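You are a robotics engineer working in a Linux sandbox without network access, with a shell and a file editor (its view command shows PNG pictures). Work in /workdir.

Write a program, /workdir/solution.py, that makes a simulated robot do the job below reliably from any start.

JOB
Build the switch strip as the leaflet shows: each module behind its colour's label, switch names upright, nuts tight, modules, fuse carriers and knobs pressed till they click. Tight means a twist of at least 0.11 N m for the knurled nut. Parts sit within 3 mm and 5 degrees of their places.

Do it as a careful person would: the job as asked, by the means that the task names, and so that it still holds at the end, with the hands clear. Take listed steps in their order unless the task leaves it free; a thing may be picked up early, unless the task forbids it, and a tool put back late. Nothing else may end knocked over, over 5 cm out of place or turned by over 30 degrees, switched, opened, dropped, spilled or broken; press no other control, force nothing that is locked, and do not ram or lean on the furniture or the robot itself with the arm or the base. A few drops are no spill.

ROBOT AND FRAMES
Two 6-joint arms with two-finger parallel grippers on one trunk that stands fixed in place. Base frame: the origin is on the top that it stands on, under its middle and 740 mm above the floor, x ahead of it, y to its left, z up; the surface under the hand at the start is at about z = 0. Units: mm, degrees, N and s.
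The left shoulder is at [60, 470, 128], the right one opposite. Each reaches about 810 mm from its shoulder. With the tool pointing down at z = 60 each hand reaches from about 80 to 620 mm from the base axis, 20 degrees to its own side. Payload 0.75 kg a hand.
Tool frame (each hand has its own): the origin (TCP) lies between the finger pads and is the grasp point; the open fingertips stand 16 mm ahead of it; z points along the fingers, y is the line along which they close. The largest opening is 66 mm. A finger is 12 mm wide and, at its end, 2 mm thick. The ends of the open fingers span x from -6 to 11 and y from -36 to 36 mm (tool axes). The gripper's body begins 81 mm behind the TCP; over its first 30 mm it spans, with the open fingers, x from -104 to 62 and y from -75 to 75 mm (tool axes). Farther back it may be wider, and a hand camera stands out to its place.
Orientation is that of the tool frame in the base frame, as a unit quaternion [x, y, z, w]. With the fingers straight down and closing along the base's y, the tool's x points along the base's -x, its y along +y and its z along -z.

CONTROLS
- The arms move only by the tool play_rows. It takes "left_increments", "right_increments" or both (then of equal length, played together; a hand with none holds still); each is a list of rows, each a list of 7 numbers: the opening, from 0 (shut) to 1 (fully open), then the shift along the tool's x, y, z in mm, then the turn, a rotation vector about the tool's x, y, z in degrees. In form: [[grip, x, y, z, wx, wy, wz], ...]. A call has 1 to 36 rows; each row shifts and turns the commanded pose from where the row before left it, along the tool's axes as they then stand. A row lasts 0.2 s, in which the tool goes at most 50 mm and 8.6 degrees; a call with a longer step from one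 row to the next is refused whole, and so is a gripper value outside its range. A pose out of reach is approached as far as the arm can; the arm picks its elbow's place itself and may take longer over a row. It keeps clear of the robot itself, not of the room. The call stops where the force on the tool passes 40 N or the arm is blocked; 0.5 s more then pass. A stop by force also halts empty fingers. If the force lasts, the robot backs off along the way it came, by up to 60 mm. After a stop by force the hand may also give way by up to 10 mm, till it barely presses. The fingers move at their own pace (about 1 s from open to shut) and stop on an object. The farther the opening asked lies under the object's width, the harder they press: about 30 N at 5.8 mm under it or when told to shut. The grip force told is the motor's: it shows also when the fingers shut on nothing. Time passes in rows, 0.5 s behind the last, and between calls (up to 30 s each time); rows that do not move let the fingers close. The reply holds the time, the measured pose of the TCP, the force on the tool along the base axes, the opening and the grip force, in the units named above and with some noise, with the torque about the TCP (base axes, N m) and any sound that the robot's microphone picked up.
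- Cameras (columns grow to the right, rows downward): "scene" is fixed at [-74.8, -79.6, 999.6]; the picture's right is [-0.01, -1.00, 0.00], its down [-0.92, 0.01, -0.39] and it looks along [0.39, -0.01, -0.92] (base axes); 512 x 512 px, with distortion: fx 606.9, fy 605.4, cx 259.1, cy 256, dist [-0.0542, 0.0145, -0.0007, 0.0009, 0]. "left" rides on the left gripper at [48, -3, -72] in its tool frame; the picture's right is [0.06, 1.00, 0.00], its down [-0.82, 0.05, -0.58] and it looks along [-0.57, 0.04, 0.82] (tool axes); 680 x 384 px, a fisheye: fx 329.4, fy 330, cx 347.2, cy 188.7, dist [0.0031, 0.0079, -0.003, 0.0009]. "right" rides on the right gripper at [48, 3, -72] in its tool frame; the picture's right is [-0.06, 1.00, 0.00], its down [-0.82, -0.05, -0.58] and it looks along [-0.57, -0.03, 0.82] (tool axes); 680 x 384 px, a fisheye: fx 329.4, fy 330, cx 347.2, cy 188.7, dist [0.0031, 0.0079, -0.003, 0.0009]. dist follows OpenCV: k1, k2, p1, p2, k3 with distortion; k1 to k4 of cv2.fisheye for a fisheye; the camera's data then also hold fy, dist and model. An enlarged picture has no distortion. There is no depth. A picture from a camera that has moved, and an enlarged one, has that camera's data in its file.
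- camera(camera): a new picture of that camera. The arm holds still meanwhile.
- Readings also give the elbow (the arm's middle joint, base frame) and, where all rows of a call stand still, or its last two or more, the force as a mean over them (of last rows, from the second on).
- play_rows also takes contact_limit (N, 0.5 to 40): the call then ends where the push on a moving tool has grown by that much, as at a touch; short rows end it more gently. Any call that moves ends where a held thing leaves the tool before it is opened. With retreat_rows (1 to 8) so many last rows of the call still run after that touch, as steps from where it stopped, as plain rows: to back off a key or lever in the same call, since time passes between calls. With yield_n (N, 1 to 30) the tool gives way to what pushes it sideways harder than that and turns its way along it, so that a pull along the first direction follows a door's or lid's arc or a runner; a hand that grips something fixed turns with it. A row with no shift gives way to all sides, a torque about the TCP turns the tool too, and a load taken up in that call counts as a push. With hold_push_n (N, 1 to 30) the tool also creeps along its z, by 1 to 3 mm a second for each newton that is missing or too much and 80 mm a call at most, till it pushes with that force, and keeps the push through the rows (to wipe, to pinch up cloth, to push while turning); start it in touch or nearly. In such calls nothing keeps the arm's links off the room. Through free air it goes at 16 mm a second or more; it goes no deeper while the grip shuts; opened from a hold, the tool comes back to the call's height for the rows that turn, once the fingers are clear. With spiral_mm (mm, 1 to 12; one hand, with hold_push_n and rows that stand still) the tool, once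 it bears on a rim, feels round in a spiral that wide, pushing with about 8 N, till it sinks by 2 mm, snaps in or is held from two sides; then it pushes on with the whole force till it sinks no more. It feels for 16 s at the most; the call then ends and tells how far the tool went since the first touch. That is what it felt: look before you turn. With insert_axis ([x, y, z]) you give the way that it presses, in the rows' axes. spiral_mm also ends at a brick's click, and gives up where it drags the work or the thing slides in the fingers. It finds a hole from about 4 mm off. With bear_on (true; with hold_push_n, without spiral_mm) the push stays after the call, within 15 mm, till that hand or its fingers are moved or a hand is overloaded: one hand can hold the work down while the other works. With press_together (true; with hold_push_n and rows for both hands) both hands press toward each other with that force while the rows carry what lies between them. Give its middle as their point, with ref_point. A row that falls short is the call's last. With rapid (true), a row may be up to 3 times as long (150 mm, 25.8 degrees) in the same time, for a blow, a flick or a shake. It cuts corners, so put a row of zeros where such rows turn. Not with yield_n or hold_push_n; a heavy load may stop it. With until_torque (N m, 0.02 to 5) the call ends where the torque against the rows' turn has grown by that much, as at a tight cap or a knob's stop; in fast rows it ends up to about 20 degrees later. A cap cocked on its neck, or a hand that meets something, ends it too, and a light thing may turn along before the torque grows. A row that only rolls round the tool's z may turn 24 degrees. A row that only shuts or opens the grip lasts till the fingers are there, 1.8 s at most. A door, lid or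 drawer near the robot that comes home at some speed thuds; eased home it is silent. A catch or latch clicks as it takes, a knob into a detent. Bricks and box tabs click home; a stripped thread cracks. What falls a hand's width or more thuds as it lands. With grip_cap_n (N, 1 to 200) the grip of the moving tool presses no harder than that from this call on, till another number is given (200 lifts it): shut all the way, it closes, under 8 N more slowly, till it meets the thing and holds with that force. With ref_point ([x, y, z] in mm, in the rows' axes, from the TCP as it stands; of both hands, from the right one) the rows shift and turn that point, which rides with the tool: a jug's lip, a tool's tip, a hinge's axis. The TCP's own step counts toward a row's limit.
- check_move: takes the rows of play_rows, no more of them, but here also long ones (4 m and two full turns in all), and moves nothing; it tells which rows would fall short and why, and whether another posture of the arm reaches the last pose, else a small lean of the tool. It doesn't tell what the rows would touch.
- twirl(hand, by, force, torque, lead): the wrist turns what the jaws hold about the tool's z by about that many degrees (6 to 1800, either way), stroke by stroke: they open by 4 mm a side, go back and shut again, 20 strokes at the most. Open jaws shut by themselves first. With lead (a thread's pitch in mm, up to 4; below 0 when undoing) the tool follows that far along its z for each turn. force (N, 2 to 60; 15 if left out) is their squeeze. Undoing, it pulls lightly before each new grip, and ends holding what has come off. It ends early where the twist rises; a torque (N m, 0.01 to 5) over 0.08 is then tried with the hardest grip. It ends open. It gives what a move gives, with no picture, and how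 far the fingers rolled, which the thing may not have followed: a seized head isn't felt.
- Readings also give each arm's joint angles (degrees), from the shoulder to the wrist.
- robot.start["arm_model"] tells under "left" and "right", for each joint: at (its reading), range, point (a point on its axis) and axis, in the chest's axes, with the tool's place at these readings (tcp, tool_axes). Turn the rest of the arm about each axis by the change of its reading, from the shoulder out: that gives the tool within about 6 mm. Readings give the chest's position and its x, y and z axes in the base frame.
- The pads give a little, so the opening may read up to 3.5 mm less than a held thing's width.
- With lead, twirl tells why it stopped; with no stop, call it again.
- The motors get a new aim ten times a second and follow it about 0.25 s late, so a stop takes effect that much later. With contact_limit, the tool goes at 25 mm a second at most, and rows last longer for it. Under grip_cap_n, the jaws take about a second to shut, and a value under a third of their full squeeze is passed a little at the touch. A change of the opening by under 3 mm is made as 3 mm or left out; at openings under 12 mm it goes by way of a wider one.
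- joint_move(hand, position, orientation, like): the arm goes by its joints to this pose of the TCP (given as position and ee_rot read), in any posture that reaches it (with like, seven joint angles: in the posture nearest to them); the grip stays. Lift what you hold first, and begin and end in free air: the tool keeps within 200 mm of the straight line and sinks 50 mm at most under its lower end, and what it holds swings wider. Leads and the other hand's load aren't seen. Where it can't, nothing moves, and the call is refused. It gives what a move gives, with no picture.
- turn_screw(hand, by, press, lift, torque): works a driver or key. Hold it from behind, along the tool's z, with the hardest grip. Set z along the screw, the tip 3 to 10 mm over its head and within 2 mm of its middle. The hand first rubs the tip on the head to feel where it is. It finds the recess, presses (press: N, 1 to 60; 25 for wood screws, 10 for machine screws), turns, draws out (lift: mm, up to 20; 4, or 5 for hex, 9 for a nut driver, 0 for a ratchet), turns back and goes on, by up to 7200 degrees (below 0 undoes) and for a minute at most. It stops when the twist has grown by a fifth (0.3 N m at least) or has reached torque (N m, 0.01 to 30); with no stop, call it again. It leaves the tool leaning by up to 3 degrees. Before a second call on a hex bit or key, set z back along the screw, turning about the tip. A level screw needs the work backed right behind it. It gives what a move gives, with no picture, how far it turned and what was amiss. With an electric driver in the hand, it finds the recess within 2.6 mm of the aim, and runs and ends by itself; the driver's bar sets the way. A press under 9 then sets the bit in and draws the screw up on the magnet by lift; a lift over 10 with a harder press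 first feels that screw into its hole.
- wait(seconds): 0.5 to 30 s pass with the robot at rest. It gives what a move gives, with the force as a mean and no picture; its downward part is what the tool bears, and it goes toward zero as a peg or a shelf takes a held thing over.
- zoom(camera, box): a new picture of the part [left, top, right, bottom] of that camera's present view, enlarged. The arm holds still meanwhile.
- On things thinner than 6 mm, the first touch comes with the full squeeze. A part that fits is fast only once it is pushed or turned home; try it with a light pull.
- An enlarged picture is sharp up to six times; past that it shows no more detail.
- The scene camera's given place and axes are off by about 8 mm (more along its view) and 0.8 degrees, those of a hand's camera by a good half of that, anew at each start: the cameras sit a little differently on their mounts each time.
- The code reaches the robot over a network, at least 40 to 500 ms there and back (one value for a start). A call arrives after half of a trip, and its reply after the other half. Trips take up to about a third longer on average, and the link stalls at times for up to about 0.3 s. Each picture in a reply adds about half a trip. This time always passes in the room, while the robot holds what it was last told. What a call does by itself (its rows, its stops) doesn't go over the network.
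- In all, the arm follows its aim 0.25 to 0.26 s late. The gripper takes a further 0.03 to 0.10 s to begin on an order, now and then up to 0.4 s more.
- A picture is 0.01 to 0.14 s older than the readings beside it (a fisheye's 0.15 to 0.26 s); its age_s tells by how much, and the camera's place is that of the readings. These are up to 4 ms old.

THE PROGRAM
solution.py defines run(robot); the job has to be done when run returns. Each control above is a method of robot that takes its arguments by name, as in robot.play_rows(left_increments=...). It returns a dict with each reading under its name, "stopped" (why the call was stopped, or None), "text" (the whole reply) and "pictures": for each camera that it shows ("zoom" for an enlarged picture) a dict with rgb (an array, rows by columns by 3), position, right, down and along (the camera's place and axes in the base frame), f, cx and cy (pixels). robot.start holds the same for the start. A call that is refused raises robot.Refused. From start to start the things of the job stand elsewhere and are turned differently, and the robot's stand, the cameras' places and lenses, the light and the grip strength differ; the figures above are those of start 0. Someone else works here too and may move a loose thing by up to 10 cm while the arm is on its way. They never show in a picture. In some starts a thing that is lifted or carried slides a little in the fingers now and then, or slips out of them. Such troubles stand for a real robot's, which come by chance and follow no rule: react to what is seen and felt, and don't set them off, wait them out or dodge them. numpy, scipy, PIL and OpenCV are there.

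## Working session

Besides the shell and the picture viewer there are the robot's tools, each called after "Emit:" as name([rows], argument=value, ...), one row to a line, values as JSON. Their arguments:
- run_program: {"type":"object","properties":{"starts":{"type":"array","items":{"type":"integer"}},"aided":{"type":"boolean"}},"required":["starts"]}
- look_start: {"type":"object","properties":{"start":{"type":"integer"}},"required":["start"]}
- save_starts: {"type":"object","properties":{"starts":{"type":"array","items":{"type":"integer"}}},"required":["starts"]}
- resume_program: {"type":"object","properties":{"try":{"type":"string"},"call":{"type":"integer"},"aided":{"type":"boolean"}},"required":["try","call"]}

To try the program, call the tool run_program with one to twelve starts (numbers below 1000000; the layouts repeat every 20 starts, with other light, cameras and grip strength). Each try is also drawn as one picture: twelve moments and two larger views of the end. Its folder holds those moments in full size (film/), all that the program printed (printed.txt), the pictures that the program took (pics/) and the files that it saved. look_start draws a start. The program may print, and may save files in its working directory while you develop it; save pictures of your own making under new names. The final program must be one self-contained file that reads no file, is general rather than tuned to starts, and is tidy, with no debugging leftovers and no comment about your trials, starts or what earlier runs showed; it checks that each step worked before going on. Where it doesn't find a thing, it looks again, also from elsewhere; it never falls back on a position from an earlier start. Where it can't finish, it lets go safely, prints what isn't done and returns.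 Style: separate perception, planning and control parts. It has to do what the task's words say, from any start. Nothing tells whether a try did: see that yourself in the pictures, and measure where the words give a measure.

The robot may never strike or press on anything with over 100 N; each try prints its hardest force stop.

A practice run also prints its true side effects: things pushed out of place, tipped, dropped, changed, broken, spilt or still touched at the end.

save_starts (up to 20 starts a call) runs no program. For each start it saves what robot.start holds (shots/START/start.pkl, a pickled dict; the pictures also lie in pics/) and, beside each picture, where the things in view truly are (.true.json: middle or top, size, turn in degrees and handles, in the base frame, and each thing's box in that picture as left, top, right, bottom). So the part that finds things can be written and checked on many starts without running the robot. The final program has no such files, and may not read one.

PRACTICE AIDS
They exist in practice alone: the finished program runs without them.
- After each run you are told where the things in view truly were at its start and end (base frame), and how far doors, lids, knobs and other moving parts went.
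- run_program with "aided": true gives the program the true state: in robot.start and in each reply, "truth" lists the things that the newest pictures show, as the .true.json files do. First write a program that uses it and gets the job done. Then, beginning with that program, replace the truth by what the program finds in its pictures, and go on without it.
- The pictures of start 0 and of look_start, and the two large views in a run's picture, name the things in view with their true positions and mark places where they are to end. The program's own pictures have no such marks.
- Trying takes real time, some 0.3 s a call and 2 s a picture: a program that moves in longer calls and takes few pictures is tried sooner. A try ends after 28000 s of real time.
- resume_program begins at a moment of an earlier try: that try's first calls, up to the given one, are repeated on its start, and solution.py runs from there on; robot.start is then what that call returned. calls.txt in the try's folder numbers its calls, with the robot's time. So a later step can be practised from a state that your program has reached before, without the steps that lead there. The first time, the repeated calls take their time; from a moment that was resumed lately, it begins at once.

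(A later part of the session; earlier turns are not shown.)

Emit:
run_program(starts=[236,237,238,239,240,241,242,243,244,245,246,247])

```text
start 236: the program ran to its end; ended at 2239 s after 973 calls; force stops 0; side effects: none; picture: runs/066_start236/film.png
truly, at the start (base frame, mm): brass fascia middle [405.0, 43.0, 7.0], turned -79.0 degrees; red switch module middle [341.0, -256.0, 20.0], turned -126.0 degrees; yellow switch module middle [294.0, 214.0, 20.0], turned -102.0 degrees; blue switch module middle [118.0, 120.0, 12.0], turned -95.0 degrees; green switch module middle [113.0, 5.0, 20.0], turned -103.0 degrees; white pilot lamp middle [238.0, -420.0, 12.0], turned -100.0 degrees; orange fuse holder middle [210.0, 100.0, 12.0], turned 164.0 degrees; brown fuse holder middle [136.0, -352.0, 12.0], turned 62.0 degrees; black dimmer module middle [277.0, -272.0, 30.0], turned -113.0 degrees; teal dimmer module middle [355.0, 239.0, 30.0], turned -82.0 degrees; orange fuse carrier middle [61.0, -150.0, 6.0], turned 105.0 degrees; brown fuse carrier middle [189.0, -194.0, 6.0], turned -49.0 degrees; knurled nut middle [221.0, 44.0, 5.0], turned -77.0 degrees; knurled nut middle [208.0, -49.0, 5.0], turned -161.0 degrees; dimmer knob middle [239.0, -99.0, 9.0], turned -105.0 degrees; dimmer knob middle [134.0, -115.0, 9.0], turned 93.0 degrees
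truly, at the end (base frame, mm): brass fascia middle [300.0, -50.0, 37.0], turned 90.0 degrees; red switch module middle [300.0, 34.0, 28.0], turned -90.0 degrees; yellow switch module middle [300.0, 6.0, 28.0], turned -90.0 degrees; blue switch module middle [300.0, -106.0, 28.0], turned -90.0 degrees; green switch module middle [300.0, -134.0, 28.0], turned -90.0 degrees; white pilot lamp middle [300.0, -50.0, 28.0], turned -89.0 degrees; orange fuse holder middle [300.0, -22.0, 26.0], turned 90.0 degrees; brown fuse holder middle [300.0, -78.0, 26.0], turned -90.0 degrees; black dimmer module middle [300.0, 80.0, 38.0], turned -90.0 degrees; teal dimmer module middle [300.0, -180.0, 38.0], turned 90.0 degrees; orange fuse carrier middle [300.0, -22.0, 42.0], turned -91.0 degrees; brown fuse carrier middle [300.0, -78.0, 41.0], turned -90.0 degrees; knurled nut middle [300.0, -180.0, 48.0], turned -165.0 degrees; knurled nut middle [300.0, 80.0, 48.0], turned 9.0 degrees; dimmer knob middle [300.0, 80.0, 66.0], turned -141.0 degrees; dimmer knob middle [300.0, -180.0, 66.0], turned -57.0 degrees
yellow switch at -56 mm: the fingers did not close on it
The switch strip is built.

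start 237: the program ran to its end; ended at 2117 s after 900 calls; force stops 0; side effects: none; picture: runs/066_start237/film.png
truly, at the start (base frame, mm): brass fascia middle [377.0, 59.0, 7.0], turned -91.0 degrees; red switch module middle [212.0, -161.0, 12.0], turned 132.0 degrees; yellow switch module middle [340.0, 284.0, 12.0], turned -38.0 degrees; blue switch module middle [224.0, 327.0, 20.0], turned -123.0 degrees; green switch module middle [87.0, 105.0, 12.0], turned 27.0 degrees; white pilot lamp middle [279.0, -247.0, 12.0], turned 134.0 degrees; orange fuse holder middle [196.0, 218.0, 12.0], turned -22.0 degrees; brown fuse holder middle [94.0, -323.0, 12.0], turned -111.0 degrees; black dimmer module middle [78.0, -223.0, 30.0], turned -92.0 degrees; teal dimmer module middle [344.0, 368.0, 30.0], turned -54.0 degrees; orange fuse carrier middle [350.0, -156.0, 14.0], turned -106.0 degrees; brown fuse carrier middle [223.0, -55.0, 6.0], turned 135.0 degrees; knurled nut middle [145.0, 81.0, 5.0], turned -76.0 degrees; knurled nut middle [201.0, 123.0, 5.0], turned -105.0 degrees; dimmer knob middle [207.0, 8.0, 9.0], turned 74.0 degrees; dimmer knob middle [151.0, 33.0, 9.0], turned -68.0 degrees
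truly, at the end (base frame, mm): brass fascia middle [300.0, 50.0, 37.0], turned -90.0 degrees; red switch module middle [300.0, 134.0, 28.0], turned -90.0 degrees; yellow switch module middle [300.0, 106.0, 28.0], turned -90.0 degrees; blue switch module middle [300.0, -6.0, 28.0], turned -90.0 degrees; green switch module middle [300.0, -34.0, 28.0], turned -90.0 degrees; white pilot lamp middle [300.0, 50.0, 28.0], turned -90.0 degrees; orange fuse holder middle [300.0, 78.0, 26.0], turned -90.0 degrees; brown fuse holder middle [300.0, 22.0, 26.0], turned -90.0 degrees; teal dimmer module middle [300.0, -80.0, 38.0], turned 90.0 degrees; orange fuse carrier middle [300.0, 78.0, 42.0], turned -90.0 degrees; brown fuse carrier middle [300.0, 22.0, 42.0], turned -90.0 degrees; knurled nut middle [300.0, 180.0, 48.0], turned 14.0 degrees; knurled nut middle [300.0, -80.0, 48.0], turned -63.0 degrees; dimmer knob middle [300.0, 180.0, 66.0], turned 75.0 degrees; dimmer knob middle [300.0, -80.0, 66.0], turned 34.0 degrees
The switch strip is built.

start 238: the program ran to its end; ended at 2088 s after 898 calls; force stops 0; side effects: none; picture: runs/066_start238/film.png
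truly, at the start (base frame, mm): brass fascia middle [443.0, 32.0, 7.0], turned 93.0 degrees; red switch module middle [410.0, -403.0, 20.0], turned -55.0 degrees; yellow switch module middle [333.0, 61.0, 20.0], turned -97.0 degrees; blue switch module middle [209.0, 92.0, 20.0], turned -99.0 degrees; green switch module middle [254.0, 16.0, 12.0], turned -158.0 degrees; white pilot lamp middle [495.0, -493.0, 12.0], turned -159.0 degrees; orange fuse holder middle [73.0, -82.0, 12.0], turned 152.0 degrees; brown fuse holder middle [503.0, -400.0, 12.0], turned -81.0 degrees; black dimmer module middle [273.0, -406.0, 30.0], turned -76.0 degrees; teal dimmer module middle [326.0, 172.0, 12.0], turned 66.0 degrees; orange fuse carrier middle [343.0, -382.0, 6.0], turned -83.0 degrees; brown fuse carrier middle [239.0, -263.0, 14.0], turned -81.0 degrees; knurled nut middle [225.0, -96.0, 5.0], turned -92.0 degrees; knurled nut middle [310.0, -84.0, 5.0], turned -98.0 degrees; dimmer knob middle [290.0, -185.0, 9.0], turned -118.0 degrees; dimmer knob middle [237.0, -205.0, 9.0], turned 67.0 degrees
truly, at the end (base frame, mm): brass fascia middle [350.0, -150.0, 37.0], turned 90.0 degrees; red switch module middle [350.0, -66.0, 28.0], turned -91.0 degrees; yellow switch module middle [350.0, -94.0, 28.0], turned -90.0 degrees; blue switch module middle [350.0, -206.0, 28.0], turned -90.0 degrees; green switch module middle [350.0, -234.0, 28.0], turned -90.0 degrees; white pilot lamp middle [350.0, -150.0, 28.0], turned 90.0 degrees; orange fuse holder middle [350.0, -122.0, 26.0], turned 90.0 degrees; brown fuse holder middle [350.0, -178.0, 26.0], turned 91.0 degrees; black dimmer module middle [350.0, -20.0, 38.0], turned 90.0 degrees; teal dimmer module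 middle [350.0, -280.0, 38.0], turned 90.0 degrees; orange fuse carrier middle [350.0, -122.0, 42.0], turned -90.0 degrees; brown fuse carrier middle [350.0, -178.0, 41.0], turned -88.0 degrees; knurled nut middle [350.0, -20.0, 49.0], turned -121.0 degrees; knurled nut middle [350.0, -280.0, 48.0], turned -84.0 degrees; dimmer knob middle [350.0, -280.0, 66.0], turned -11.0 degrees; dimmer knob middle [350.0, -20.0, 66.0], turned -115.0 degrees
The switch strip is built.

start 239: the program ran to its end; ended at 2206 s after 900 calls; force stops 0; side effects: none; picture: runs/066_start239/film.png
truly, at the start (base frame, mm): brass fascia middle [449.0, -168.0, 7.0], turned -75.0 degrees; red switch module middle [300.0, -403.0, 12.0], turned -107.0 degrees; yellow switch module middle [243.0, 109.0, 20.0], turned -99.0 degrees; blue switch module middle [313.0, 188.0, 20.0], turned -123.0 degrees; green switch module middle [219.0, -65.0, 20.0], turned -58.0 degrees; white pilot lamp middle [398.0, -422.0, 12.0], turned -173.0 degrees; orange fuse holder middle [502.0, 221.0, 12.0], turned -45.0 degrees; brown fuse holder middle [317.0, -272.0, 12.0], turned 177.0 degrees; black dimmer module middle [193.0, -355.0, 12.0], turned 136.0 degrees; teal dimmer module middle [420.0, 127.0, 30.0], turned -79.0 degrees; orange fuse carrier middle [221.0, -248.0, 14.0], turned -78.0 degrees; brown fuse carrier middle [288.0, -200.0, 14.0], turned -88.0 degrees; knurled nut middle [273.0, 25.0, 5.0], turned -73.0 degrees; knurled nut middle [282.0, -53.0, 5.0], turned -117.0 degrees; dimmer knob middle [287.0, -130.0, 9.0], turned -171.0 degrees; dimmer knob middle [173.0, -158.0, 9.0], turned 34.0 degrees
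truly, at the end (base frame, mm): brass fascia middle [350.0, -100.0, 37.0], turned -90.0 degrees; red switch module middle [350.0, -16.0, 28.0], turned -90.0 degrees; yellow switch module middle [350.0, -44.0, 28.0], turned -90.0 degrees; blue switch module middle [350.0, -156.0, 28.0], turned -90.0 degrees; green switch module middle [350.0, -184.0, 28.0], turned -90.0 degrees; white pilot lamp middle [350.0, -100.0, 28.0], turned 90.0 degrees; orange fuse holder middle [350.0, -72.0, 26.0], turned 90.0 degrees; brown fuse holder middle [350.0, -128.0, 26.0], turned 90.0 degrees; teal dimmer module middle [350.0, -230.0, 38.0], turned -90.0 degrees; orange fuse carrier middle [350.0, -72.0, 42.0], turned -90.0 degrees; brown fuse carrier middle [350.0, -128.0, 41.0], turned -89.0 degrees; knurled nut middle [350.0, 30.0, 49.0], turned -72.0 degrees; knurled nut middle [350.0, -230.0, 48.0], turned -103.0 degrees; dimmer knob middle [350.0, 30.0, 66.0], turned 29.0 degrees; dimmer knob middle [350.0, -230.0, 66.0], turned 127.0 degrees
The switch strip is built.

start 240: the program ran to its end; ended at 2279 s after 881 calls; force stops 0; side effects: none; picture: runs/066_start240/film.png
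truly, at the start (base frame, mm): brass fascia middle [446.0, -132.0, 7.0], turned -89.0 degrees; red switch module middle [432.0, -339.0, 20.0], turned -100.0 degrees; yellow switch module middle [363.0, 101.0, 20.0], turned -115.0 degrees; blue switch module middle [139.0, 102.0, 20.0], turned -93.0 degrees; green switch module middle [254.0, 78.0, 20.0], turned -85.0 degrees; white pilot lamp middle [327.0, -411.0, 12.0], turned 113.0 degrees; orange fuse holder middle [284.0, 201.0, 12.0], turned 50.0 degrees; brown fuse holder middle [206.0, -229.0, 12.0], turned -44.0 degrees; black dimmer module middle [138.0, -285.0, 30.0], turned -119.0 degrees; teal dimmer module middle [415.0, 177.0, 12.0], turned -7.0 degrees; orange fuse carrier middle [311.0, -299.0, 14.0], turned -55.0 degrees; brown fuse carrier middle [298.0, -228.0, 14.0], turned -125.0 degrees; knurled nut middle [287.0, -6.0, 5.0], turned -113.0 degrees; knurled nut middle [293.0, -75.0, 5.0], turned -108.0 degrees; dimmer knob middle [292.0, -156.0, 9.0], turned -111.0 degrees; dimmer knob middle [231.0, 2.0, 9.0], turned -82.0 degrees
truly, at the end (base frame, mm): brass fascia middle [350.0, -100.0, 37.0], turned -90.0 degrees; red switch module middle [350.0, -16.0, 28.0], turned -90.0 degrees; yellow switch module middle [350.0, -44.0, 28.0], turned -90.0 degrees; blue switch module middle [350.0, -156.0, 28.0], turned -90.0 degrees; green switch module middle [350.0, -184.0, 28.0], turned -90.0 degrees; white pilot lamp middle [350.0, -100.0, 28.0], turned 91.0 degrees; orange fuse holder middle [350.0, -72.0, 26.0], turned -90.0 degrees; brown fuse holder middle [350.0, -128.0, 26.0], turned -90.0 degrees; teal dimmer module middle [350.0, -230.0, 38.0], turned -90.0 degrees; orange fuse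 carrier middle [350.0, -72.0, 42.0], turned -90.0 degrees; brown fuse carrier middle [350.0, -128.0, 42.0], turned -89.0 degrees; knurled nut middle [350.0, 30.0, 49.0], turned 103.0 degrees; knurled nut middle [350.0, -230.0, 48.0], turned -47.0 degrees; dimmer knob middle [350.0, -230.0, 66.0], turned -169.0 degrees; dimmer knob middle [350.0, 30.0, 66.0], turned -21.0 degrees
The switch strip is built.

start 241: the program ran to its end; ended at 2107 s after 922 calls; force stops 0; side effects: none; picture: runs/066_start241/film.png
truly, at the start (base frame, mm): brass fascia middle [454.0, -6.0, 7.0], turned 88.0 degrees; red switch module middle [443.0, -294.0, 12.0], turned -180.0 degrees; yellow switch module middle [344.0, 149.0, 20.0], turned -112.0 degrees; blue switch module middle [160.0, 182.0, 20.0], turned -109.0 degrees; green switch module middle [284.0, 61.0, 12.0], turned -41.0 degrees; white pilot lamp middle [200.0, -383.0, 12.0], turned -92.0 degrees; orange fuse holder middle [103.0, -179.0, 12.0], turned -99.0 degrees; brown fuse holder middle [318.0, -395.0, 12.0], turned -57.0 degrees; black dimmer module middle [259.0, -317.0, 30.0], turned -101.0 degrees; teal dimmer module middle [268.0, 133.0, 30.0], turned -122.0 degrees; orange fuse carrier middle [324.0, -304.0, 14.0], turned -77.0 degrees; brown fuse carrier middle [190.0, -163.0, 6.0], turned 62.0 degrees; knurled nut middle [257.0, -11.0, 5.0], turned 112.0 degrees; knurled nut middle [272.0, -76.0, 5.0], turned -92.0 degrees; dimmer knob middle [281.0, -143.0, 9.0], turned -66.0 degrees; dimmer knob middle [195.0, -27.0, 9.0], turned -61.0 degrees
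truly, at the end (base frame, mm): brass fascia middle [350.0, -100.0, 37.0], turned -90.0 degrees; red switch module middle [350.0, -16.0, 28.0], turned -90.0 degrees; yellow switch module middle [350.0, -44.0, 28.0], turned -90.0 degrees; blue switch module middle [350.0, -156.0, 28.0], turned -91.0 degrees; green switch module middle [350.0, -184.0, 28.0], turned -90.0 degrees; white pilot lamp middle [350.0, -100.0, 28.0], turned -90.0 degrees; orange fuse holder middle [350.0, -72.0, 26.0], turned -90.0 degrees; brown fuse holder middle [350.0, -128.0, 26.0], turned 89.0 degrees; black dimmer module middle [350.0, 30.0, 38.0], turned 90.0 degrees; teal dimmer module middle [350.0, -230.0, 38.0], turned -91.0 degrees; orange fuse carrier middle [350.0, -72.0, 42.0], turned -89.0 degrees; brown fuse carrier middle [350.0, -128.0, 41.0], turned -90.0 degrees; knurled nut middle [350.0, 30.0, 48.0], turned 66.0 degrees; knurled nut middle [350.0, -230.0, 48.0], turned 119.0 degrees; dimmer knob middle [350.0, -230.0, 66.0], turned -22.0 degrees; dimmer knob middle [350.0, 30.0, 66.0], turned 179.0 degrees
The switch strip is built.

start 242: the program ran to its end; ended at 2268 s after 982 calls; force stops 0; side effects: none; picture: runs/066_start242/film.png
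truly, at the start (base frame, mm): brass fascia middle [437.0, -6.0, 7.0], turned -99.0 degrees; red switch module middle [389.0, -298.0, 20.0], turned -127.0 degrees; yellow switch module middle [302.0, 136.0, 12.0], turned -5.0 degrees; blue switch module middle [170.0, 167.0, 20.0], turned -59.0 degrees; green switch module middle [231.0, 34.0, 20.0], turned -73.0 degrees; white pilot lamp middle [373.0, -407.0, 12.0], turned 165.0 degrees; orange fuse holder middle [144.0, 94.0, 12.0], turned 67.0 degrees; brown fuse holder middle [155.0, -78.0, 12.0], turned 82.0 degrees; black dimmer module middle [199.0, -350.0, 12.0], turned -41.0 degrees; teal dimmer module middle [432.0, 220.0, 30.0], turned -67.0 degrees; orange fuse carrier middle [309.0, -152.0, 14.0], turned -116.0 degrees; brown fuse carrier middle [233.0, -211.0, 14.0], turned -83.0 degrees; knurled nut middle [300.0, 12.0, 5.0], turned -83.0 degrees; knurled nut middle [296.0, -51.0, 5.0], turned -99.0 degrees; dimmer knob middle [237.0, -144.0, 9.0], turned 79.0 degrees; dimmer knob middle [231.0, -90.0, 9.0], turned -78.0 degrees
truly, at the end (base frame, mm): brass fascia middle [350.0, -100.0, 37.0], turned 90.0 degrees; red switch module middle [350.0, -16.0, 28.0], turned -90.0 degrees; yellow switch module middle [350.0, -44.0, 28.0], turned -90.0 degrees; blue switch module middle [350.0, -156.0, 28.0], turned -90.0 degrees; green switch module middle [350.0, -184.0, 28.0], turned -90.0 degrees; white pilot lamp middle [350.0, -100.0, 28.0], turned -89.0 degrees; orange fuse holder middle [350.0, -72.0, 26.0], turned 90.0 degrees; brown fuse holder middle [350.0, -128.0, 26.0], turned 90.0 degrees; teal dimmer module middle [350.0, -230.0, 38.0], turned 90.0 degrees; orange fuse carrier middle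 [350.0, -72.0, 41.0], turned -91.0 degrees; brown fuse carrier middle [350.0, -128.0, 42.0], turned -89.0 degrees; knurled nut middle [350.0, -230.0, 48.0], turned 101.0 degrees; knurled nut middle [350.0, 30.0, 49.0], turned -99.0 degrees; dimmer knob middle [350.0, -230.0, 66.0], turned 161.0 degrees; dimmer knob middle [350.0, 30.0, 66.0], turned -3.0 degrees
red switch at -84 mm: it is no longer where it was
The switch strip is built.

start 243: the program ran to its end; ended at 2558 s after 1005 calls; force stops 0; side effects: none; picture: runs/066_start243/film.png
truly, at the start (base frame, mm): brass fascia middle [472.0, 59.0, 7.0], turned -99.0 degrees; red switch module middle [345.0, -424.0, 20.0], turned -94.0 degrees; yellow switch module middle [371.0, 145.0, 12.0], turned 76.0 degrees; blue switch module middle [289.0, 233.0, 20.0], turned -84.0 degrees; green switch module middle [281.0, 61.0, 12.0], turned 165.0 degrees; white pilot lamp middle [352.0, -533.0, 12.0], turned -105.0 degrees; orange fuse holder middle [284.0, -35.0, 12.0], turned -2.0 degrees; brown fuse holder middle [457.0, -449.0, 12.0], turned 97.0 degrees; black dimmer module middle [228.0, -331.0, 30.0], turned -94.0 degrees; teal dimmer module middle [254.0, 134.0, 30.0], turned -94.0 degrees; orange fuse carrier middle [144.0, -147.0, 6.0], turned -36.0 degrees; brown fuse carrier middle [227.0, -150.0, 14.0], turned -56.0 degrees; knurled nut middle [226.0, -40.0, 5.0], turned -87.0 degrees; knurled nut middle [293.0, -113.0, 5.0], turned -108.0 degrees; dimmer knob middle [304.0, -172.0, 9.0], turned -80.0 degrees; dimmer knob middle [195.0, -88.0, 9.0], turned -69.0 degrees
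truly, at the end (base frame, mm): brass fascia middle [350.0, -100.0, 37.0], turned 90.0 degrees; red switch module middle [350.0, -16.0, 28.0], turned -90.0 degrees; yellow switch module middle [350.0, -44.0, 28.0], turned -90.0 degrees; blue switch module middle [350.0, -156.0, 28.0], turned -90.0 degrees; green switch module middle [350.0, -184.0, 28.0], turned -90.0 degrees; white pilot lamp middle [350.0, -100.0, 28.0], turned -91.0 degrees; orange fuse holder middle [350.0, -72.0, 26.0], turned -90.0 degrees; brown fuse holder middle [350.0, -128.0, 26.0], turned -90.0 degrees; teal dimmer module middle [350.0, -230.0, 38.0], turned -91.0 degrees; orange fuse carrier middle [350.0, -72.0, 42.0], turned -90.0 degrees; brown fuse carrier middle [350.0, -128.0, 42.0], turned -90.0 degrees; knurled nut middle [350.0, 30.0, 49.0], turned -157.0 degrees; knurled nut middle [350.0, -230.0, 48.0], turned -77.0 degrees; dimmer knob middle [350.0, -230.0, 66.0], turned 147.0 degrees; dimmer knob middle [350.0, 30.0, 66.0], turned -40.0 degrees
blue switch at +56 mm: stopped in row 22 (right hand): the held thing left the tool; the commanded pose is now the measured one
The switch strip is built.

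start 244: the program ran to its end; ended at 2555 s after 909 calls; force stops 2, the hardest at 40 N; side effects: none; picture: runs/066_start244/film.png
truly, at the start (base frame, mm): brass fascia middle [368.0, -152.0, 7.0], turned -90.0 degrees; red switch module middle [328.0, -454.0, 20.0], turned -116.0 degrees; yellow switch module middle [290.0, 80.0, 20.0], turned -52.0 degrees; blue switch module middle [211.0, 111.0, 20.0], turned -99.0 degrees; green switch module middle [188.0, 9.0, 20.0], turned -102.0 degrees; white pilot lamp middle [81.0, -310.0, 12.0], turned 49.0 degrees; orange fuse holder middle [353.0, 265.0, 12.0], turned 87.0 degrees; brown fuse holder middle [221.0, -426.0, 12.0], turned 9.0 degrees; black dimmer module middle [338.0, -373.0, 30.0], turned -115.0 degrees; teal dimmer module middle [389.0, 163.0, 30.0], turned -74.0 degrees; orange fuse carrier middle [215.0, -335.0, 14.0], turned -66.0 degrees; brown fuse carrier middle [113.0, -154.0, 6.0], turned 82.0 degrees; knurled nut middle [230.0, -44.0, 5.0], turned -68.0 degrees; knurled nut middle [201.0, -196.0, 5.0], turned -97.0 degrees; dimmer knob middle [252.0, -192.0, 9.0], turned -138.0 degrees; dimmer knob middle [163.0, -106.0, 9.0], turned 128.0 degrees
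truly, at the end (base frame, mm): brass fascia middle [300.0, -150.0, 37.0], turned 90.0 degrees; red switch module middle [300.0, -66.0, 28.0], turned -90.0 degrees; yellow switch module middle [300.0, -94.0, 28.0], turned -90.0 degrees; blue switch module middle [300.0, -206.0, 28.0], turned -90.0 degrees; green switch module middle [300.0, -234.0, 28.0], turned -90.0 degrees; white pilot lamp middle [300.0, -150.0, 28.0], turned 89.0 degrees; orange fuse holder middle [300.0, -122.0, 26.0], turned -90.0 degrees; brown fuse holder middle [300.0, -178.0, 26.0], turned 90.0 degrees; black dimmer module middle [300.0, -20.0, 39.0], turned -90.0 degrees; teal dimmer module middle [300.0, -280.0, 38.0], turned 90.0 degrees; orange fuse carrier middle [300.0, -122.0, 41.0], turned -91.0 degrees; brown fuse carrier middle [300.0, -178.0, 42.0], turned -90.0 degrees; knurled nut middle [300.0, -280.0, 48.0], turned -51.0 degrees; knurled nut middle [300.0, -20.0, 49.0], turned -161.0 degrees; dimmer knob middle [300.0, -20.0, 67.0], turned -20.0 degrees; dimmer knob middle [300.0, -280.0, 66.0], turned -66.0 degrees
steel nut at +130 mm: stopped in row 32 (right hand): the force on the tool passed its limit at 40 N (the readings are from after the stop); the commanded pose is now the measured one
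steel nut at +130 mm: stopped in row 5 (right hand): the force on the tool passed its limit at 40 N (the readings are from after the stop); the commanded pose is now the measured one
The switch strip is built.

start 245: the program ran to its end; ended at 2254 s after 977 calls; force stops 0; side effects: none; picture: runs/066_start245/film.png
truly, at the start (base frame, mm): brass fascia middle [375.0, -146.0, 7.0], turned -96.0 degrees; red switch module middle [291.0, -409.0, 20.0], turned -98.0 degrees; yellow switch module middle [281.0, 106.0, 12.0], turned -5.0 degrees; blue switch module middle [200.0, 170.0, 20.0], turned -65.0 degrees; green switch module middle [109.0, -86.0, 12.0], turned -21.0 degrees; white pilot lamp middle [387.0, -426.0, 12.0], turned -121.0 degrees; orange fuse holder middle [96.0, 56.0, 12.0], turned 57.0 degrees; brown fuse holder middle [144.0, -253.0, 12.0], turned 78.0 degrees; black dimmer module middle [218.0, -480.0, 12.0], turned 132.0 degrees; teal dimmer module middle [283.0, 187.0, 12.0], turned 143.0 degrees; orange fuse carrier middle [121.0, -198.0, 6.0], turned 96.0 degrees; brown fuse carrier middle [259.0, -254.0, 14.0], turned -65.0 degrees; knurled nut middle [160.0, -145.0, 5.0], turned -114.0 degrees; knurled nut middle [219.0, -99.0, 5.0], turned -78.0 degrees; dimmer knob middle [257.0, -201.0, 9.0], turned -97.0 degrees; dimmer knob middle [181.0, -36.0, 9.0], turned -113.0 degrees
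truly, at the end (base frame, mm): brass fascia middle [300.0, -150.0, 37.0], turned -90.0 degrees; red switch module middle [300.0, -66.0, 28.0], turned -90.0 degrees; yellow switch module middle [300.0, -94.0, 28.0], turned -90.0 degrees; blue switch module middle [300.0, -206.0, 29.0], turned -90.0 degrees; green switch module middle [300.0, -234.0, 28.0], turned -91.0 degrees; white pilot lamp middle [300.0, -150.0, 28.0], turned 90.0 degrees; orange fuse holder middle [300.0, -122.0, 26.0], turned -90.0 degrees; brown fuse holder middle [300.0, -178.0, 26.0], turned -90.0 degrees; teal dimmer module middle [300.0, -280.0, 38.0], turned -90.0 degrees; orange fuse carrier middle [300.0, -122.0, 41.0], turned -89.0 degrees; brown fuse carrier middle [300.0, -178.0, 42.0], turned -90.0 degrees; knurled nut middle [300.0, -280.0, 49.0], turned -66.0 degrees; knurled nut middle [300.0, -20.0, 49.0], turned -22.0 degrees; dimmer knob middle [300.0, -280.0, 66.0], turned 19.0 degrees; dimmer knob middle [300.0, -20.0, 66.0], turned 67.0 degrees
The switch strip is built.

start 246: the program ran to its end; ended at 1821 s after 815 calls; force stops 0; side effects: none; picture: runs/066_start246/film.png
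truly, at the start (base frame, mm): brass fascia middle [419.0, -285.0, 7.0], turned 96.0 degrees; red switch module middle [249.0, -363.0, 20.0], turned -118.0 degrees; yellow switch module middle [276.0, 205.0, 20.0], turned -100.0 degrees; blue switch module middle [333.0, 294.0, 20.0], turned -99.0 degrees; green switch module middle [184.0, 144.0, 12.0], turned 162.0 degrees; white pilot lamp middle [116.0, -85.0, 12.0], turned 58.0 degrees; orange fuse holder middle [74.0, 105.0, 12.0], turned 135.0 degrees; brown fuse holder middle [318.0, -300.0, 12.0], turned -89.0 degrees; black dimmer module middle [146.0, -278.0, 30.0], turned -57.0 degrees; teal dimmer module middle [390.0, 135.0, 30.0], turned -124.0 degrees; orange fuse carrier middle [226.0, -260.0, 14.0], turned -91.0 degrees; brown fuse carrier middle [179.0, -101.0, 14.0], turned -124.0 degrees; knurled nut middle [237.0, 18.0, 5.0], turned -92.0 degrees; knurled nut middle [185.0, -34.0, 5.0], turned -57.0 degrees; dimmer knob middle [223.0, -110.0, 9.0], turned -92.0 degrees; dimmer knob middle [177.0, 50.0, 9.0], turned -87.0 degrees
truly, at the end (base frame, mm): brass fascia middle [300.0, -50.0, 37.0], turned -90.0 degrees; red switch module middle [300.0, 34.0, 28.0], turned -90.0 degrees; yellow switch module middle [300.0, 6.0, 28.0], turned -90.0 degrees; blue switch module middle [300.0, -106.0, 28.0], turned -90.0 degrees; green switch module middle [300.0, -134.0, 28.0], turned -90.0 degrees; white pilot lamp middle [300.0, -50.0, 28.0], turned 90.0 degrees; orange fuse holder middle [300.0, -22.0, 26.0], turned 90.0 degrees; brown fuse holder middle [300.0, -78.0, 26.0], turned -90.0 degrees; teal dimmer module middle [300.0, -180.0, 38.0], turned 89.0 degrees; orange fuse carrier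 middle [300.0, -22.0, 41.0], turned -91.0 degrees; brown fuse carrier middle [300.0, -78.0, 42.0], turned -90.0 degrees; knurled nut middle [300.0, -180.0, 48.0], turned 116.0 degrees; knurled nut middle [300.0, 80.0, 49.0], turned -29.0 degrees; dimmer knob middle [300.0, -180.0, 66.0], turned -7.0 degrees; dimmer knob middle [300.0, 80.0, 66.0], turned -135.0 degrees
The switch strip is built.

start 247: the program ran to its end; ended at 2161 s after 834 calls; force stops 0; side effects: none; picture: runs/066_start247/film.png
truly, at the start (base frame, mm): brass fascia middle [404.0, 88.0, 7.0], turned -89.0 degrees; red switch module middle [381.0, -456.0, 20.0], turned -61.0 degrees; yellow switch module middle [310.0, 87.0, 20.0], turned -99.0 degrees; blue switch module middle [176.0, 77.0, 20.0], turned -127.0 degrees; green switch module middle [152.0, -65.0, 20.0], turned -87.0 degrees; white pilot lamp middle [309.0, -484.0, 12.0], turned 97.0 degrees; orange fuse holder middle [246.0, 85.0, 12.0], turned 127.0 degrees; brown fuse holder middle [431.0, -217.0, 12.0], turned -141.0 degrees; black dimmer module middle [147.0, -329.0, 30.0], turned -114.0 degrees; teal dimmer module middle [307.0, 164.0, 12.0], turned -22.0 degrees; orange fuse carrier middle [162.0, -251.0, 6.0], turned 83.0 degrees; brown fuse carrier middle [252.0, -244.0, 14.0], turned -116.0 degrees; knurled nut middle [194.0, -174.0, 5.0], turned -102.0 degrees; knurled nut middle [212.0, -92.0, 5.0], turned -100.0 degrees; dimmer knob middle [254.0, -194.0, 9.0], turned -117.0 degrees; dimmer knob middle [155.0, -120.0, 9.0], turned -115.0 degrees
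truly, at the end (base frame, mm): brass fascia middle [300.0, -150.0, 37.0], turned -90.0 degrees; red switch module middle [300.0, -66.0, 28.0], turned -90.0 degrees; yellow switch module middle [300.0, -94.0, 28.0], turned -90.0 degrees; blue switch module middle [300.0, -206.0, 29.0], turned -90.0 degrees; green switch module middle [300.0, -234.0, 28.0], turned -90.0 degrees; white pilot lamp middle [300.0, -150.0, 28.0], turned -90.0 degrees; orange fuse holder middle [300.0, -122.0, 26.0], turned 90.0 degrees; brown fuse holder middle [300.0, -178.0, 26.0], turned 90.0 degrees; teal dimmer module middle [300.0, -280.0, 38.0], turned -90.0 degrees; orange fuse carrier middle [300.0, -122.0, 42.0], turned -90.0 degrees; brown fuse carrier middle [300.0, -178.0, 42.0], turned -88.0 degrees; knurled nut middle [300.0, -280.0, 48.0], turned 156.0 degrees; knurled nut middle [300.0, -20.0, 48.0], turned -153.0 degrees; dimmer knob middle [300.0, -20.0, 66.0], turned -141.0 degrees; dimmer knob middle [300.0, -280.0, 66.0], turned -82.0 degrees
The switch strip is built.
```

View /workdir/runs/066_start244/film.png

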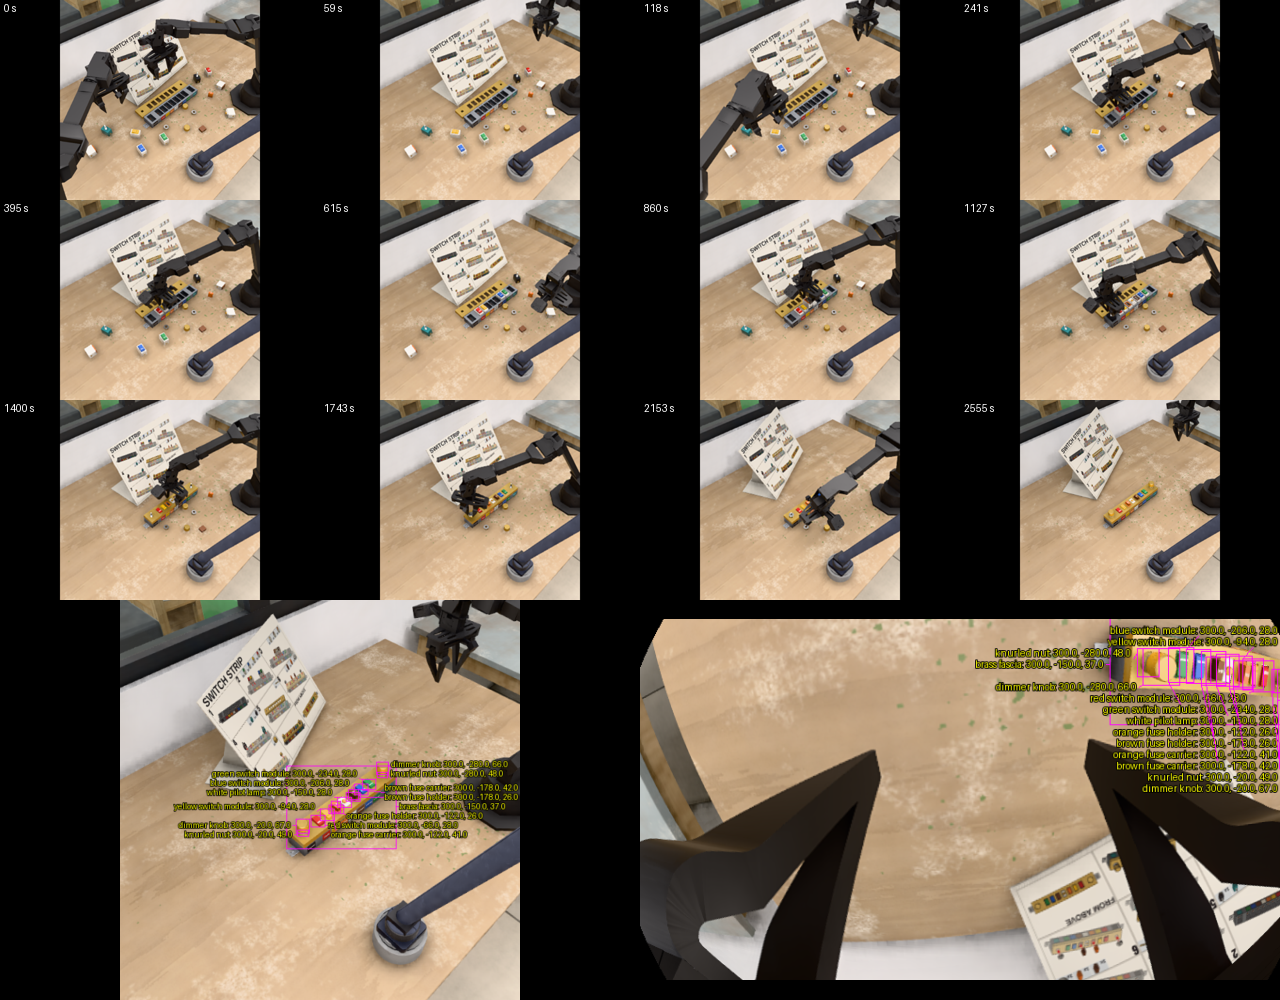

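```bash
cd /workdir && ls runs/066_start244 && cat runs/066_start244/printed.txt && head -c 1500 runs/066_start244/calls.txt && grep -n -i "force\|stop" runs/066_start244/calls.txt | cut -c1-250 | head -40
```

```text
calls.txt
film
film.png
pics
printed.txt
solution.py
steel nut at +130 mm: stopped in row 32 (right hand): the force on the tool passed its limit at 40 N (the readings are from after the stop); the commanded pose is now the measured one
steel nut at +130 mm: stopped in row 5 (right hand): the force on the tool passed its limit at 40 N (the readings are from after the stop); the commanded pose is now the measured one
The switch strip is built.
1 4.7 s play_rows
2 6.9 s play_rows
3 7.5 s zoom
4 18.6 s play_rows
5 19.2 s zoom
6 24.1 s play_rows
7 24.6 s zoom
8 29.9 s play_rows
9 30.4 s zoom
10 35.6 s play_rows
11 36.1 s zoom
12 45.1 s play_rows
13 47.2 s play_rows
14 47.8 s zoom
15 54.2 s play_rows
16 54.8 s zoom
17 59.4 s play_rows
18 65.8 s play_rows
19 66.5 s zoom
20 70.6 s play_rows
21 71.2 s zoom
22 76.3 s play_rows
23 76.8 s zoom
24 83.1 s play_rows
25 83.6 s zoom
26 92.4 s play_rows
27 95.7 s play_rows
28 96.2 s zoom
29 102.1 s play_rows
30 102.7 s zoom
31 106.6 s play_rows
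32 107.1 s zoom
33 111.8 s play_rows
34 112.2 s zoom
35 115.1 s play_rows
36 115.6 s zoom
37 118.4 s play_rows
38 119.1 s zoom
39 122.0 s play_rows
40 122.7 s zoom
41 128.0 s play_rows
42 132.6 s play_rows
43 133.3 s zoom
44 137.4 s play_rows
45 137.9 s zoom
46 140.8 s play_rows
47 141.2 s zoom
48 144.1 s play_rows
49 144.6 s zoom
50 147.6 s play_rows
51 148.1 s zoom
52 183.8 s play_rows
53 184.3 s zoom
54 192.9 s play_rows
55 193.4 s zoom
56 195.3 s play_rows
57 197.9 s play_rows
58 199.9 s play_rows
59 202.0 s play_rows
60 203.7 s play_rows
61 211.7 s play_rows
62 212.2 s zoom
63 215.5 s play_rows
64 217.1 s play_rows
65 219.2 s play_rows
66 227.6 s play_rows
67 229.1 s play_rows
68 230.5 s play_rows
69 232.4 s play_rows
70 233.9 s play_rows
71 235.8 s play_rows
72 237.2 s play_rows
73 239.4 s play_rows
74 241.5 s play_rows
75 244.2 s play_rows
76 246.3 s play_rows
77 248.2 s play_rows
78 250.8 s play_rows
79 252.7 s play_rows
80 259.3 s 
```

```bash
cd /workdir && cat src/g_job.py | head -520
```

```text
# ======================================================================================================
# The job
# ======================================================================================================

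class Job:
    """Fills the seats in the leaflet's order. One that keeps giving trouble waits for the rest of its step."""

    TRIES, ROUNDS = 3, 3

    def __init__(self, robot):
        self.world = World()
        self.traffic = Traffic(robot, self.world)
        self.lookout = Lookout(self.world, self.traffic)
        self.fitter = Fitter(self.world, self.traffic)
        self.steps = []
        self.last_seen = {}     # for each seat: where its part was last known to be
        self.fitting = {}       # for each seat: the move by which its part was brought to it
        self.shunned = []       # moves that have just failed

    def find(self, seat):
        """The thing for a seat, as a close look shows it."""
        world = self.world
        while (thing := world.thing_for(seat)) and not thing.checked:
            self.last_seen[seat] = thing.middle
            self.lookout.inspect(thing)
        if thing is None:
            log('search', seat)
            self.lookout.search(seat, self.last_seen.get(seat, world.strip[:3, 3]))
            thing = world.thing_for(seat)
        if thing is None:
            raise Interrupted("it is nowhere to be seen")
        reading = thing.read_as(seat)
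        thing.readings.sort(key=lambda one: one is not reading)
        return thing

    def plan(self, seat, thing):
        """The next move with a thing, or None. Neighbours that seem to be in its way get a close look first."""
        world = self.world
        while thing in world.things:
            scene = self.traffic.arms, Terrain(world, thing), seat.kind, thing.readings[0].pose
            move = plan_move(*scene, world.strip @ seat.place, self.shunned)
            if move is None and len(self.shunned) <= self.TRIES:
                move = plan_rescue(*scene, self.shunned)
            doubtful = [other for other in world.things
                        if not other.checked and norm(other.middle - thing.middle) < (70 if move else 150)]
            if not doubtful:
                return move
            self.lookout.inspect(doubtful[0])
        raise Interrupted("it is no longer where it was")

    def fill(self, seat):
        """Brings a part into its seat, by way of the table if it has to be stood up, turned or passed on."""
        for _ in range(7):
            thing = self.find(seat)
            move = self.plan(seat, thing)
            thing.checked = False
            self.last_seen[seat] = thing.middle
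            if move is None:
                self.shunned.clear()
                self.fitter.shove(thing)
                continue
            say(f'== {seat} {"fit" if move.is_final else "stage"} {move.cost:.1f}', move.arm, thing.middle, move.target[:3, 3], 'pitch %.0f' % (np.arccos(np.clip(-(move.source @ move.grasp.tool)[2, 2], -1, 1)) / DEG))
            self.shunned.append(move)
            self.fitter.take(move, thing, seat.colour)
            if move.is_final:
                self.fitting[seat] = move
                self.fitter.fit(move, seat)
            else:
                self.fitter.put_down(move.arm, move.target)
            self.shunned.clear()
            if seat.filled:
                return
        raise Interrupted("it does not come to stand as it should")

    def take_stock(self, seat):
        """Sees whether a seat's part is in it, and takes out one that sits too high."""
        move, place = self.fitting[seat], self.lookout.look_into(seat)
        seat.height = None if place is None else max(offset(move.target, place)[2], 0)
        if seat.filled and seat.height > seat.lodged + 1.5:
            self.fitter.take_out(move, seat)

    def fasten(self, seat):
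        """Presses a part till it clicks, tightens a nut, or sees that the fascia lies flat."""
        if seat.kind is FASCIA:
            self.take_stock(seat)
            if not seat.filled:
                raise Interrupted("it does not lie flat")
        elif seat.kind is NUT:
            if not self.fitter.tighten(seat):
                raise Interrupted("it does not come tight")
        elif not self.fitter.press_home(self.fitting[seat], seat):
            # Only the right part, the right way up, clicks: this one needs another look.
            self.fitter.take_out(self.fitting[seat], seat)
            raise Interrupted("it does not click")
        seat.fast, seat.height = True, 0.0

    def complete(self, seat):
        if seat in self.fitting:
            self.take_stock(seat)
        if not seat.filled:
            self.fill(seat)
        self.fasten(seat)

    def recover(self):
        for arm in list(self.traffic.out):
            for _ in range(4):
                with contextlib.suppress(Interrupted):
                    self.fitter.recover(arm)
                    break

    def attempt(self, seat):
        for arm in self.traffic.arms:
            arm.sounds = ""
        try:
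            self.complete(seat)
        except Interrupted as reason:
            print(f"{seat}: {reason}")
            log('!!!!', seat, reason)
            self.recover()

    def survey(self):
        for _ in range(3):
            try:
                return self.lookout.open_up()
            except Interrupted as reason:
                print(f"survey: {reason}")
                self.recover()
        return []

    def build(self):
        self.steps = self.survey()
        for step in self.steps[:LAST_STEP]:
            for seat in step * self.ROUNDS:
                for _ in range(self.TRIES):
                    if not seat.fast:
                        checkpoint(self)
                        self.attempt(seat)
            if not all(seat.fast for seat in step):
                break
        checkpoint(self)

    def finish(self):
        """Puts down what is still held, parks both arms with open hands and tells what is left to do."""
        self.recover()
        for arm in self.traffic.arms:
            with contextlib.suppress(Interrupted):
                self.traffic.park(arm)
        left = [str(seat) for step in self.steps for seat in step if not seat.fast] if self.steps else ["everything"]
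        print("Not done: " + ", ".join(left) if left else "The switch strip is built.")


def run(robot):
    job = Job(robot)
    restore(job)
    try:
        job.build()
    finally:
        job.finish()
```

```bash
cd /workdir && ls runs/066_start244/pics | head -5; ls runs/066_start244/pics | wc -l; ls runs/066_start244/film; cat runs/066_start244/pics/$(ls runs/066_start244/pics | grep json | sed -n 50p); echo; awk '$2>1650 && $2<2330' runs/066_start244/calls.txt | awk '{printf "%s:%s:%s  ", $1,$2,substr($4,1,5)} END {print ""}'
```

```text
000_left.json
000_left.png
000_right.json
000_right.png
000_scene.json
254
00_0s.png
01_59s.png
02_118s.png
03_241s.png
04_395s.png
05_615s.png
06_860s.png
07_1127s.png
08_1400s.png
09_1743s.png
10_2153s.png
11_2555s.png
{"position": [471.7, -318.4, 192.5], "right": [-0.3022, -0.9533, -0.0022], "down": [-0.9181, 0.2904, 0.2698], "along": [-0.2565, 0.0835, -0.963], "f": 639.3, "cx": 336.3, "cy": 528.2, "age_s": 0.204}
607:1652.9:play_  608:1654.3:play_  609:1655.7:play_  610:1657.6:play_  611:1659.1:play_  612:1661.0:play_  613:1662.4:play_  614:1664.3:play_  615:1666.6:play_  616:1668.2:play_  617:1670.4:play_  618:1672.3:play_  619:1674.2:play_  620:1676.0:play_  621:1678.8:play_  622:1680.5:play_  623:1686.0:play_  624:1686.6:zoom  625:1693.5:play_  626:1694.2:zoom  627:1697.5:play_  628:1698.1:zoom  629:1707.3:play_  630:1710.3:play_  631:1710.9:zoom  632:1712.8:play_  633:1715.0:play_  634:1717.0:play_  635:1718.7:play_  636:1720.2:play_  637:1722.0:play_  638:1730.4:play_  639:1733.7:play_  640:1734.2:zoom  641:1736.4:play_  642:1738.6:play_  643:1742.6:play_  644:1744.1:play_  645:1745.6:play_  646:1747.7:play_  647:1749.2:play_  648:1757.5:play_  649:1760.7:play_  650:1762.3:play_  651:1764.7:play_  652:1766.9:play_  653:1768.6:play_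  654:1770.3:play_  655:1771.7:play_  656:1779.6:play_  657:1781.0:play_  658:1785.2:play_  659:1786.3:play_  660:1788.0:play_  661:1789.7:play_  662:1791.4:play_  663:1792.8:play_  664:1804.7:play_  665:1806.1:play_  666:1810.2:play_  667:1811.4:play_  668:1813.3:play_  669:1814.7:play_  670:1827.9:play_  671:1829.5:play_  672:1833.8:play_  673:1835.0:play_  674:1836.9:play_  675:1838.6:play_  676:1840.3:play_  677:1841.9:play_  678:1843.6:play_  679:1845.1:play_  680:1859.2:play_  681:1860.6:play_  682:1864.7:play_  683:1866.1:play_  684:1867.9:play_  685:1869.5:play_  686:1870.9:play_  687:1883.5:play_  688:1885.2:play_  689:1889.2:play_  690:1890.4:play_  691:1892.3:play_  692:1894.0:play_  693:1895.4:play_  694:1906.7:play_  695:1908.4:play_  696:1912.4:play_  697:1913.7:play_  698:1915.5:play_  699:1917.3:play_  700:1919.0:play_  701:1920.6:play_  702:1922.1:play_  703:1923.6:play_  704:1934.8:play_  705:1936.4:play_  706:1940.6:play_  707:1941.8:play_  708:1943.6:play_  709:1945.3:play_  710:1947.1:play_  711:1948.7:play_  712:1950.1:play_  713:1960.5:play_  714:1961.8:play_  715:1965.4:play_  716:1966.7:play_  717:1968.6:play_  718:1970.3:play_  719:1971.8:play_  720:1975.9:play_  721:1977.2:play_  722:1979.5:play_  723:1987.4:play_  724:1989.0:play_  725:1991.0:play_  726:1992.7:play_  727:1994.8:play_  728:1995.4:zoom  729:2006.1:play_  730:2010.9:play_  731:2011.5:zoom  732:2015.9:play_  733:2016.5:zoom  734:2023.4:play_  735:2023.9:zoom  736:2028.2:play_  737:2028.7:zoom  738:2031.6:play_  739:2032.1:zoom  740:2044.2:play_  741:2044.9:zoom  742:2050.3:play_  743:2050.9:zoom  744:2056.5:play_  745:2057.1:zoom  746:2060.4:play_  747:2061.0:zoom  748:2077.1:play_  749:2081.8:play_  750:2082.4:zoom  751:2085.6:play_  752:2086.1:zoom  753:2100.4:play_  754:2100.9:zoom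  755:2105.2:play_  756:2105.7:zoom  757:2119.0:play_  758:2122.4:play_  759:2122.9:zoom  760:2128.3:play_  761:2128.9:zoom  762:2133.9:play_  763:2134.4:zoom  764:2140.1:play_  765:2140.6:zoom  766:2147.4:play_  767:2148.0:zoom  768:2153.2:play_  769:2153.8:zoom  770:2161.9:play_  771:2162.4:zoom  772:2164.5:play_  773:2167.0:play_  774:2169.1:play_  775:2170.9:play_  776:2172.3:play_  777:2174.2:play_  778:2180.0:play_  779:2180.6:zoom  780:2182.9:play_  781:2185.0:play_  782:2186.7:play_  783:2188.3:play_  784:2192.1:play_  785:2209.3:play_  786:2210.8:play_  787:2212.4:play_  788:2214.2:play_  789:2215.7:play_  790:2220.1:play_  791:2221.7:play_  792:2224.1:play_  793:2226.4:play_  794:2228.0:play_  795:2229.5:play_  796:2240.7:play_  797:2242.1:play_  798:2246.2:play_  799:2247.5:play_  800:2249.4:play_  801:2251.0:play_  802:2252.6:play_  803:2254.2:play_  804:2255.7:play_  805:2266.5:play_  806:2267.9:play_  807:2271.9:play_  808:2273.2:play_  809:2274.8:play_  810:2276.2:play_  811:2289.8:play_  812:2291.2:play_  813:2295.3:play_  814:2296.6:play_  815:2298.2:play_  816:2299.6:play_  817:2312.4:play_  818:2314.0:play_  819:2318.2:play_  820:2319.5:play_  821:2321.3:play_  822:2323.0:play_  
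```

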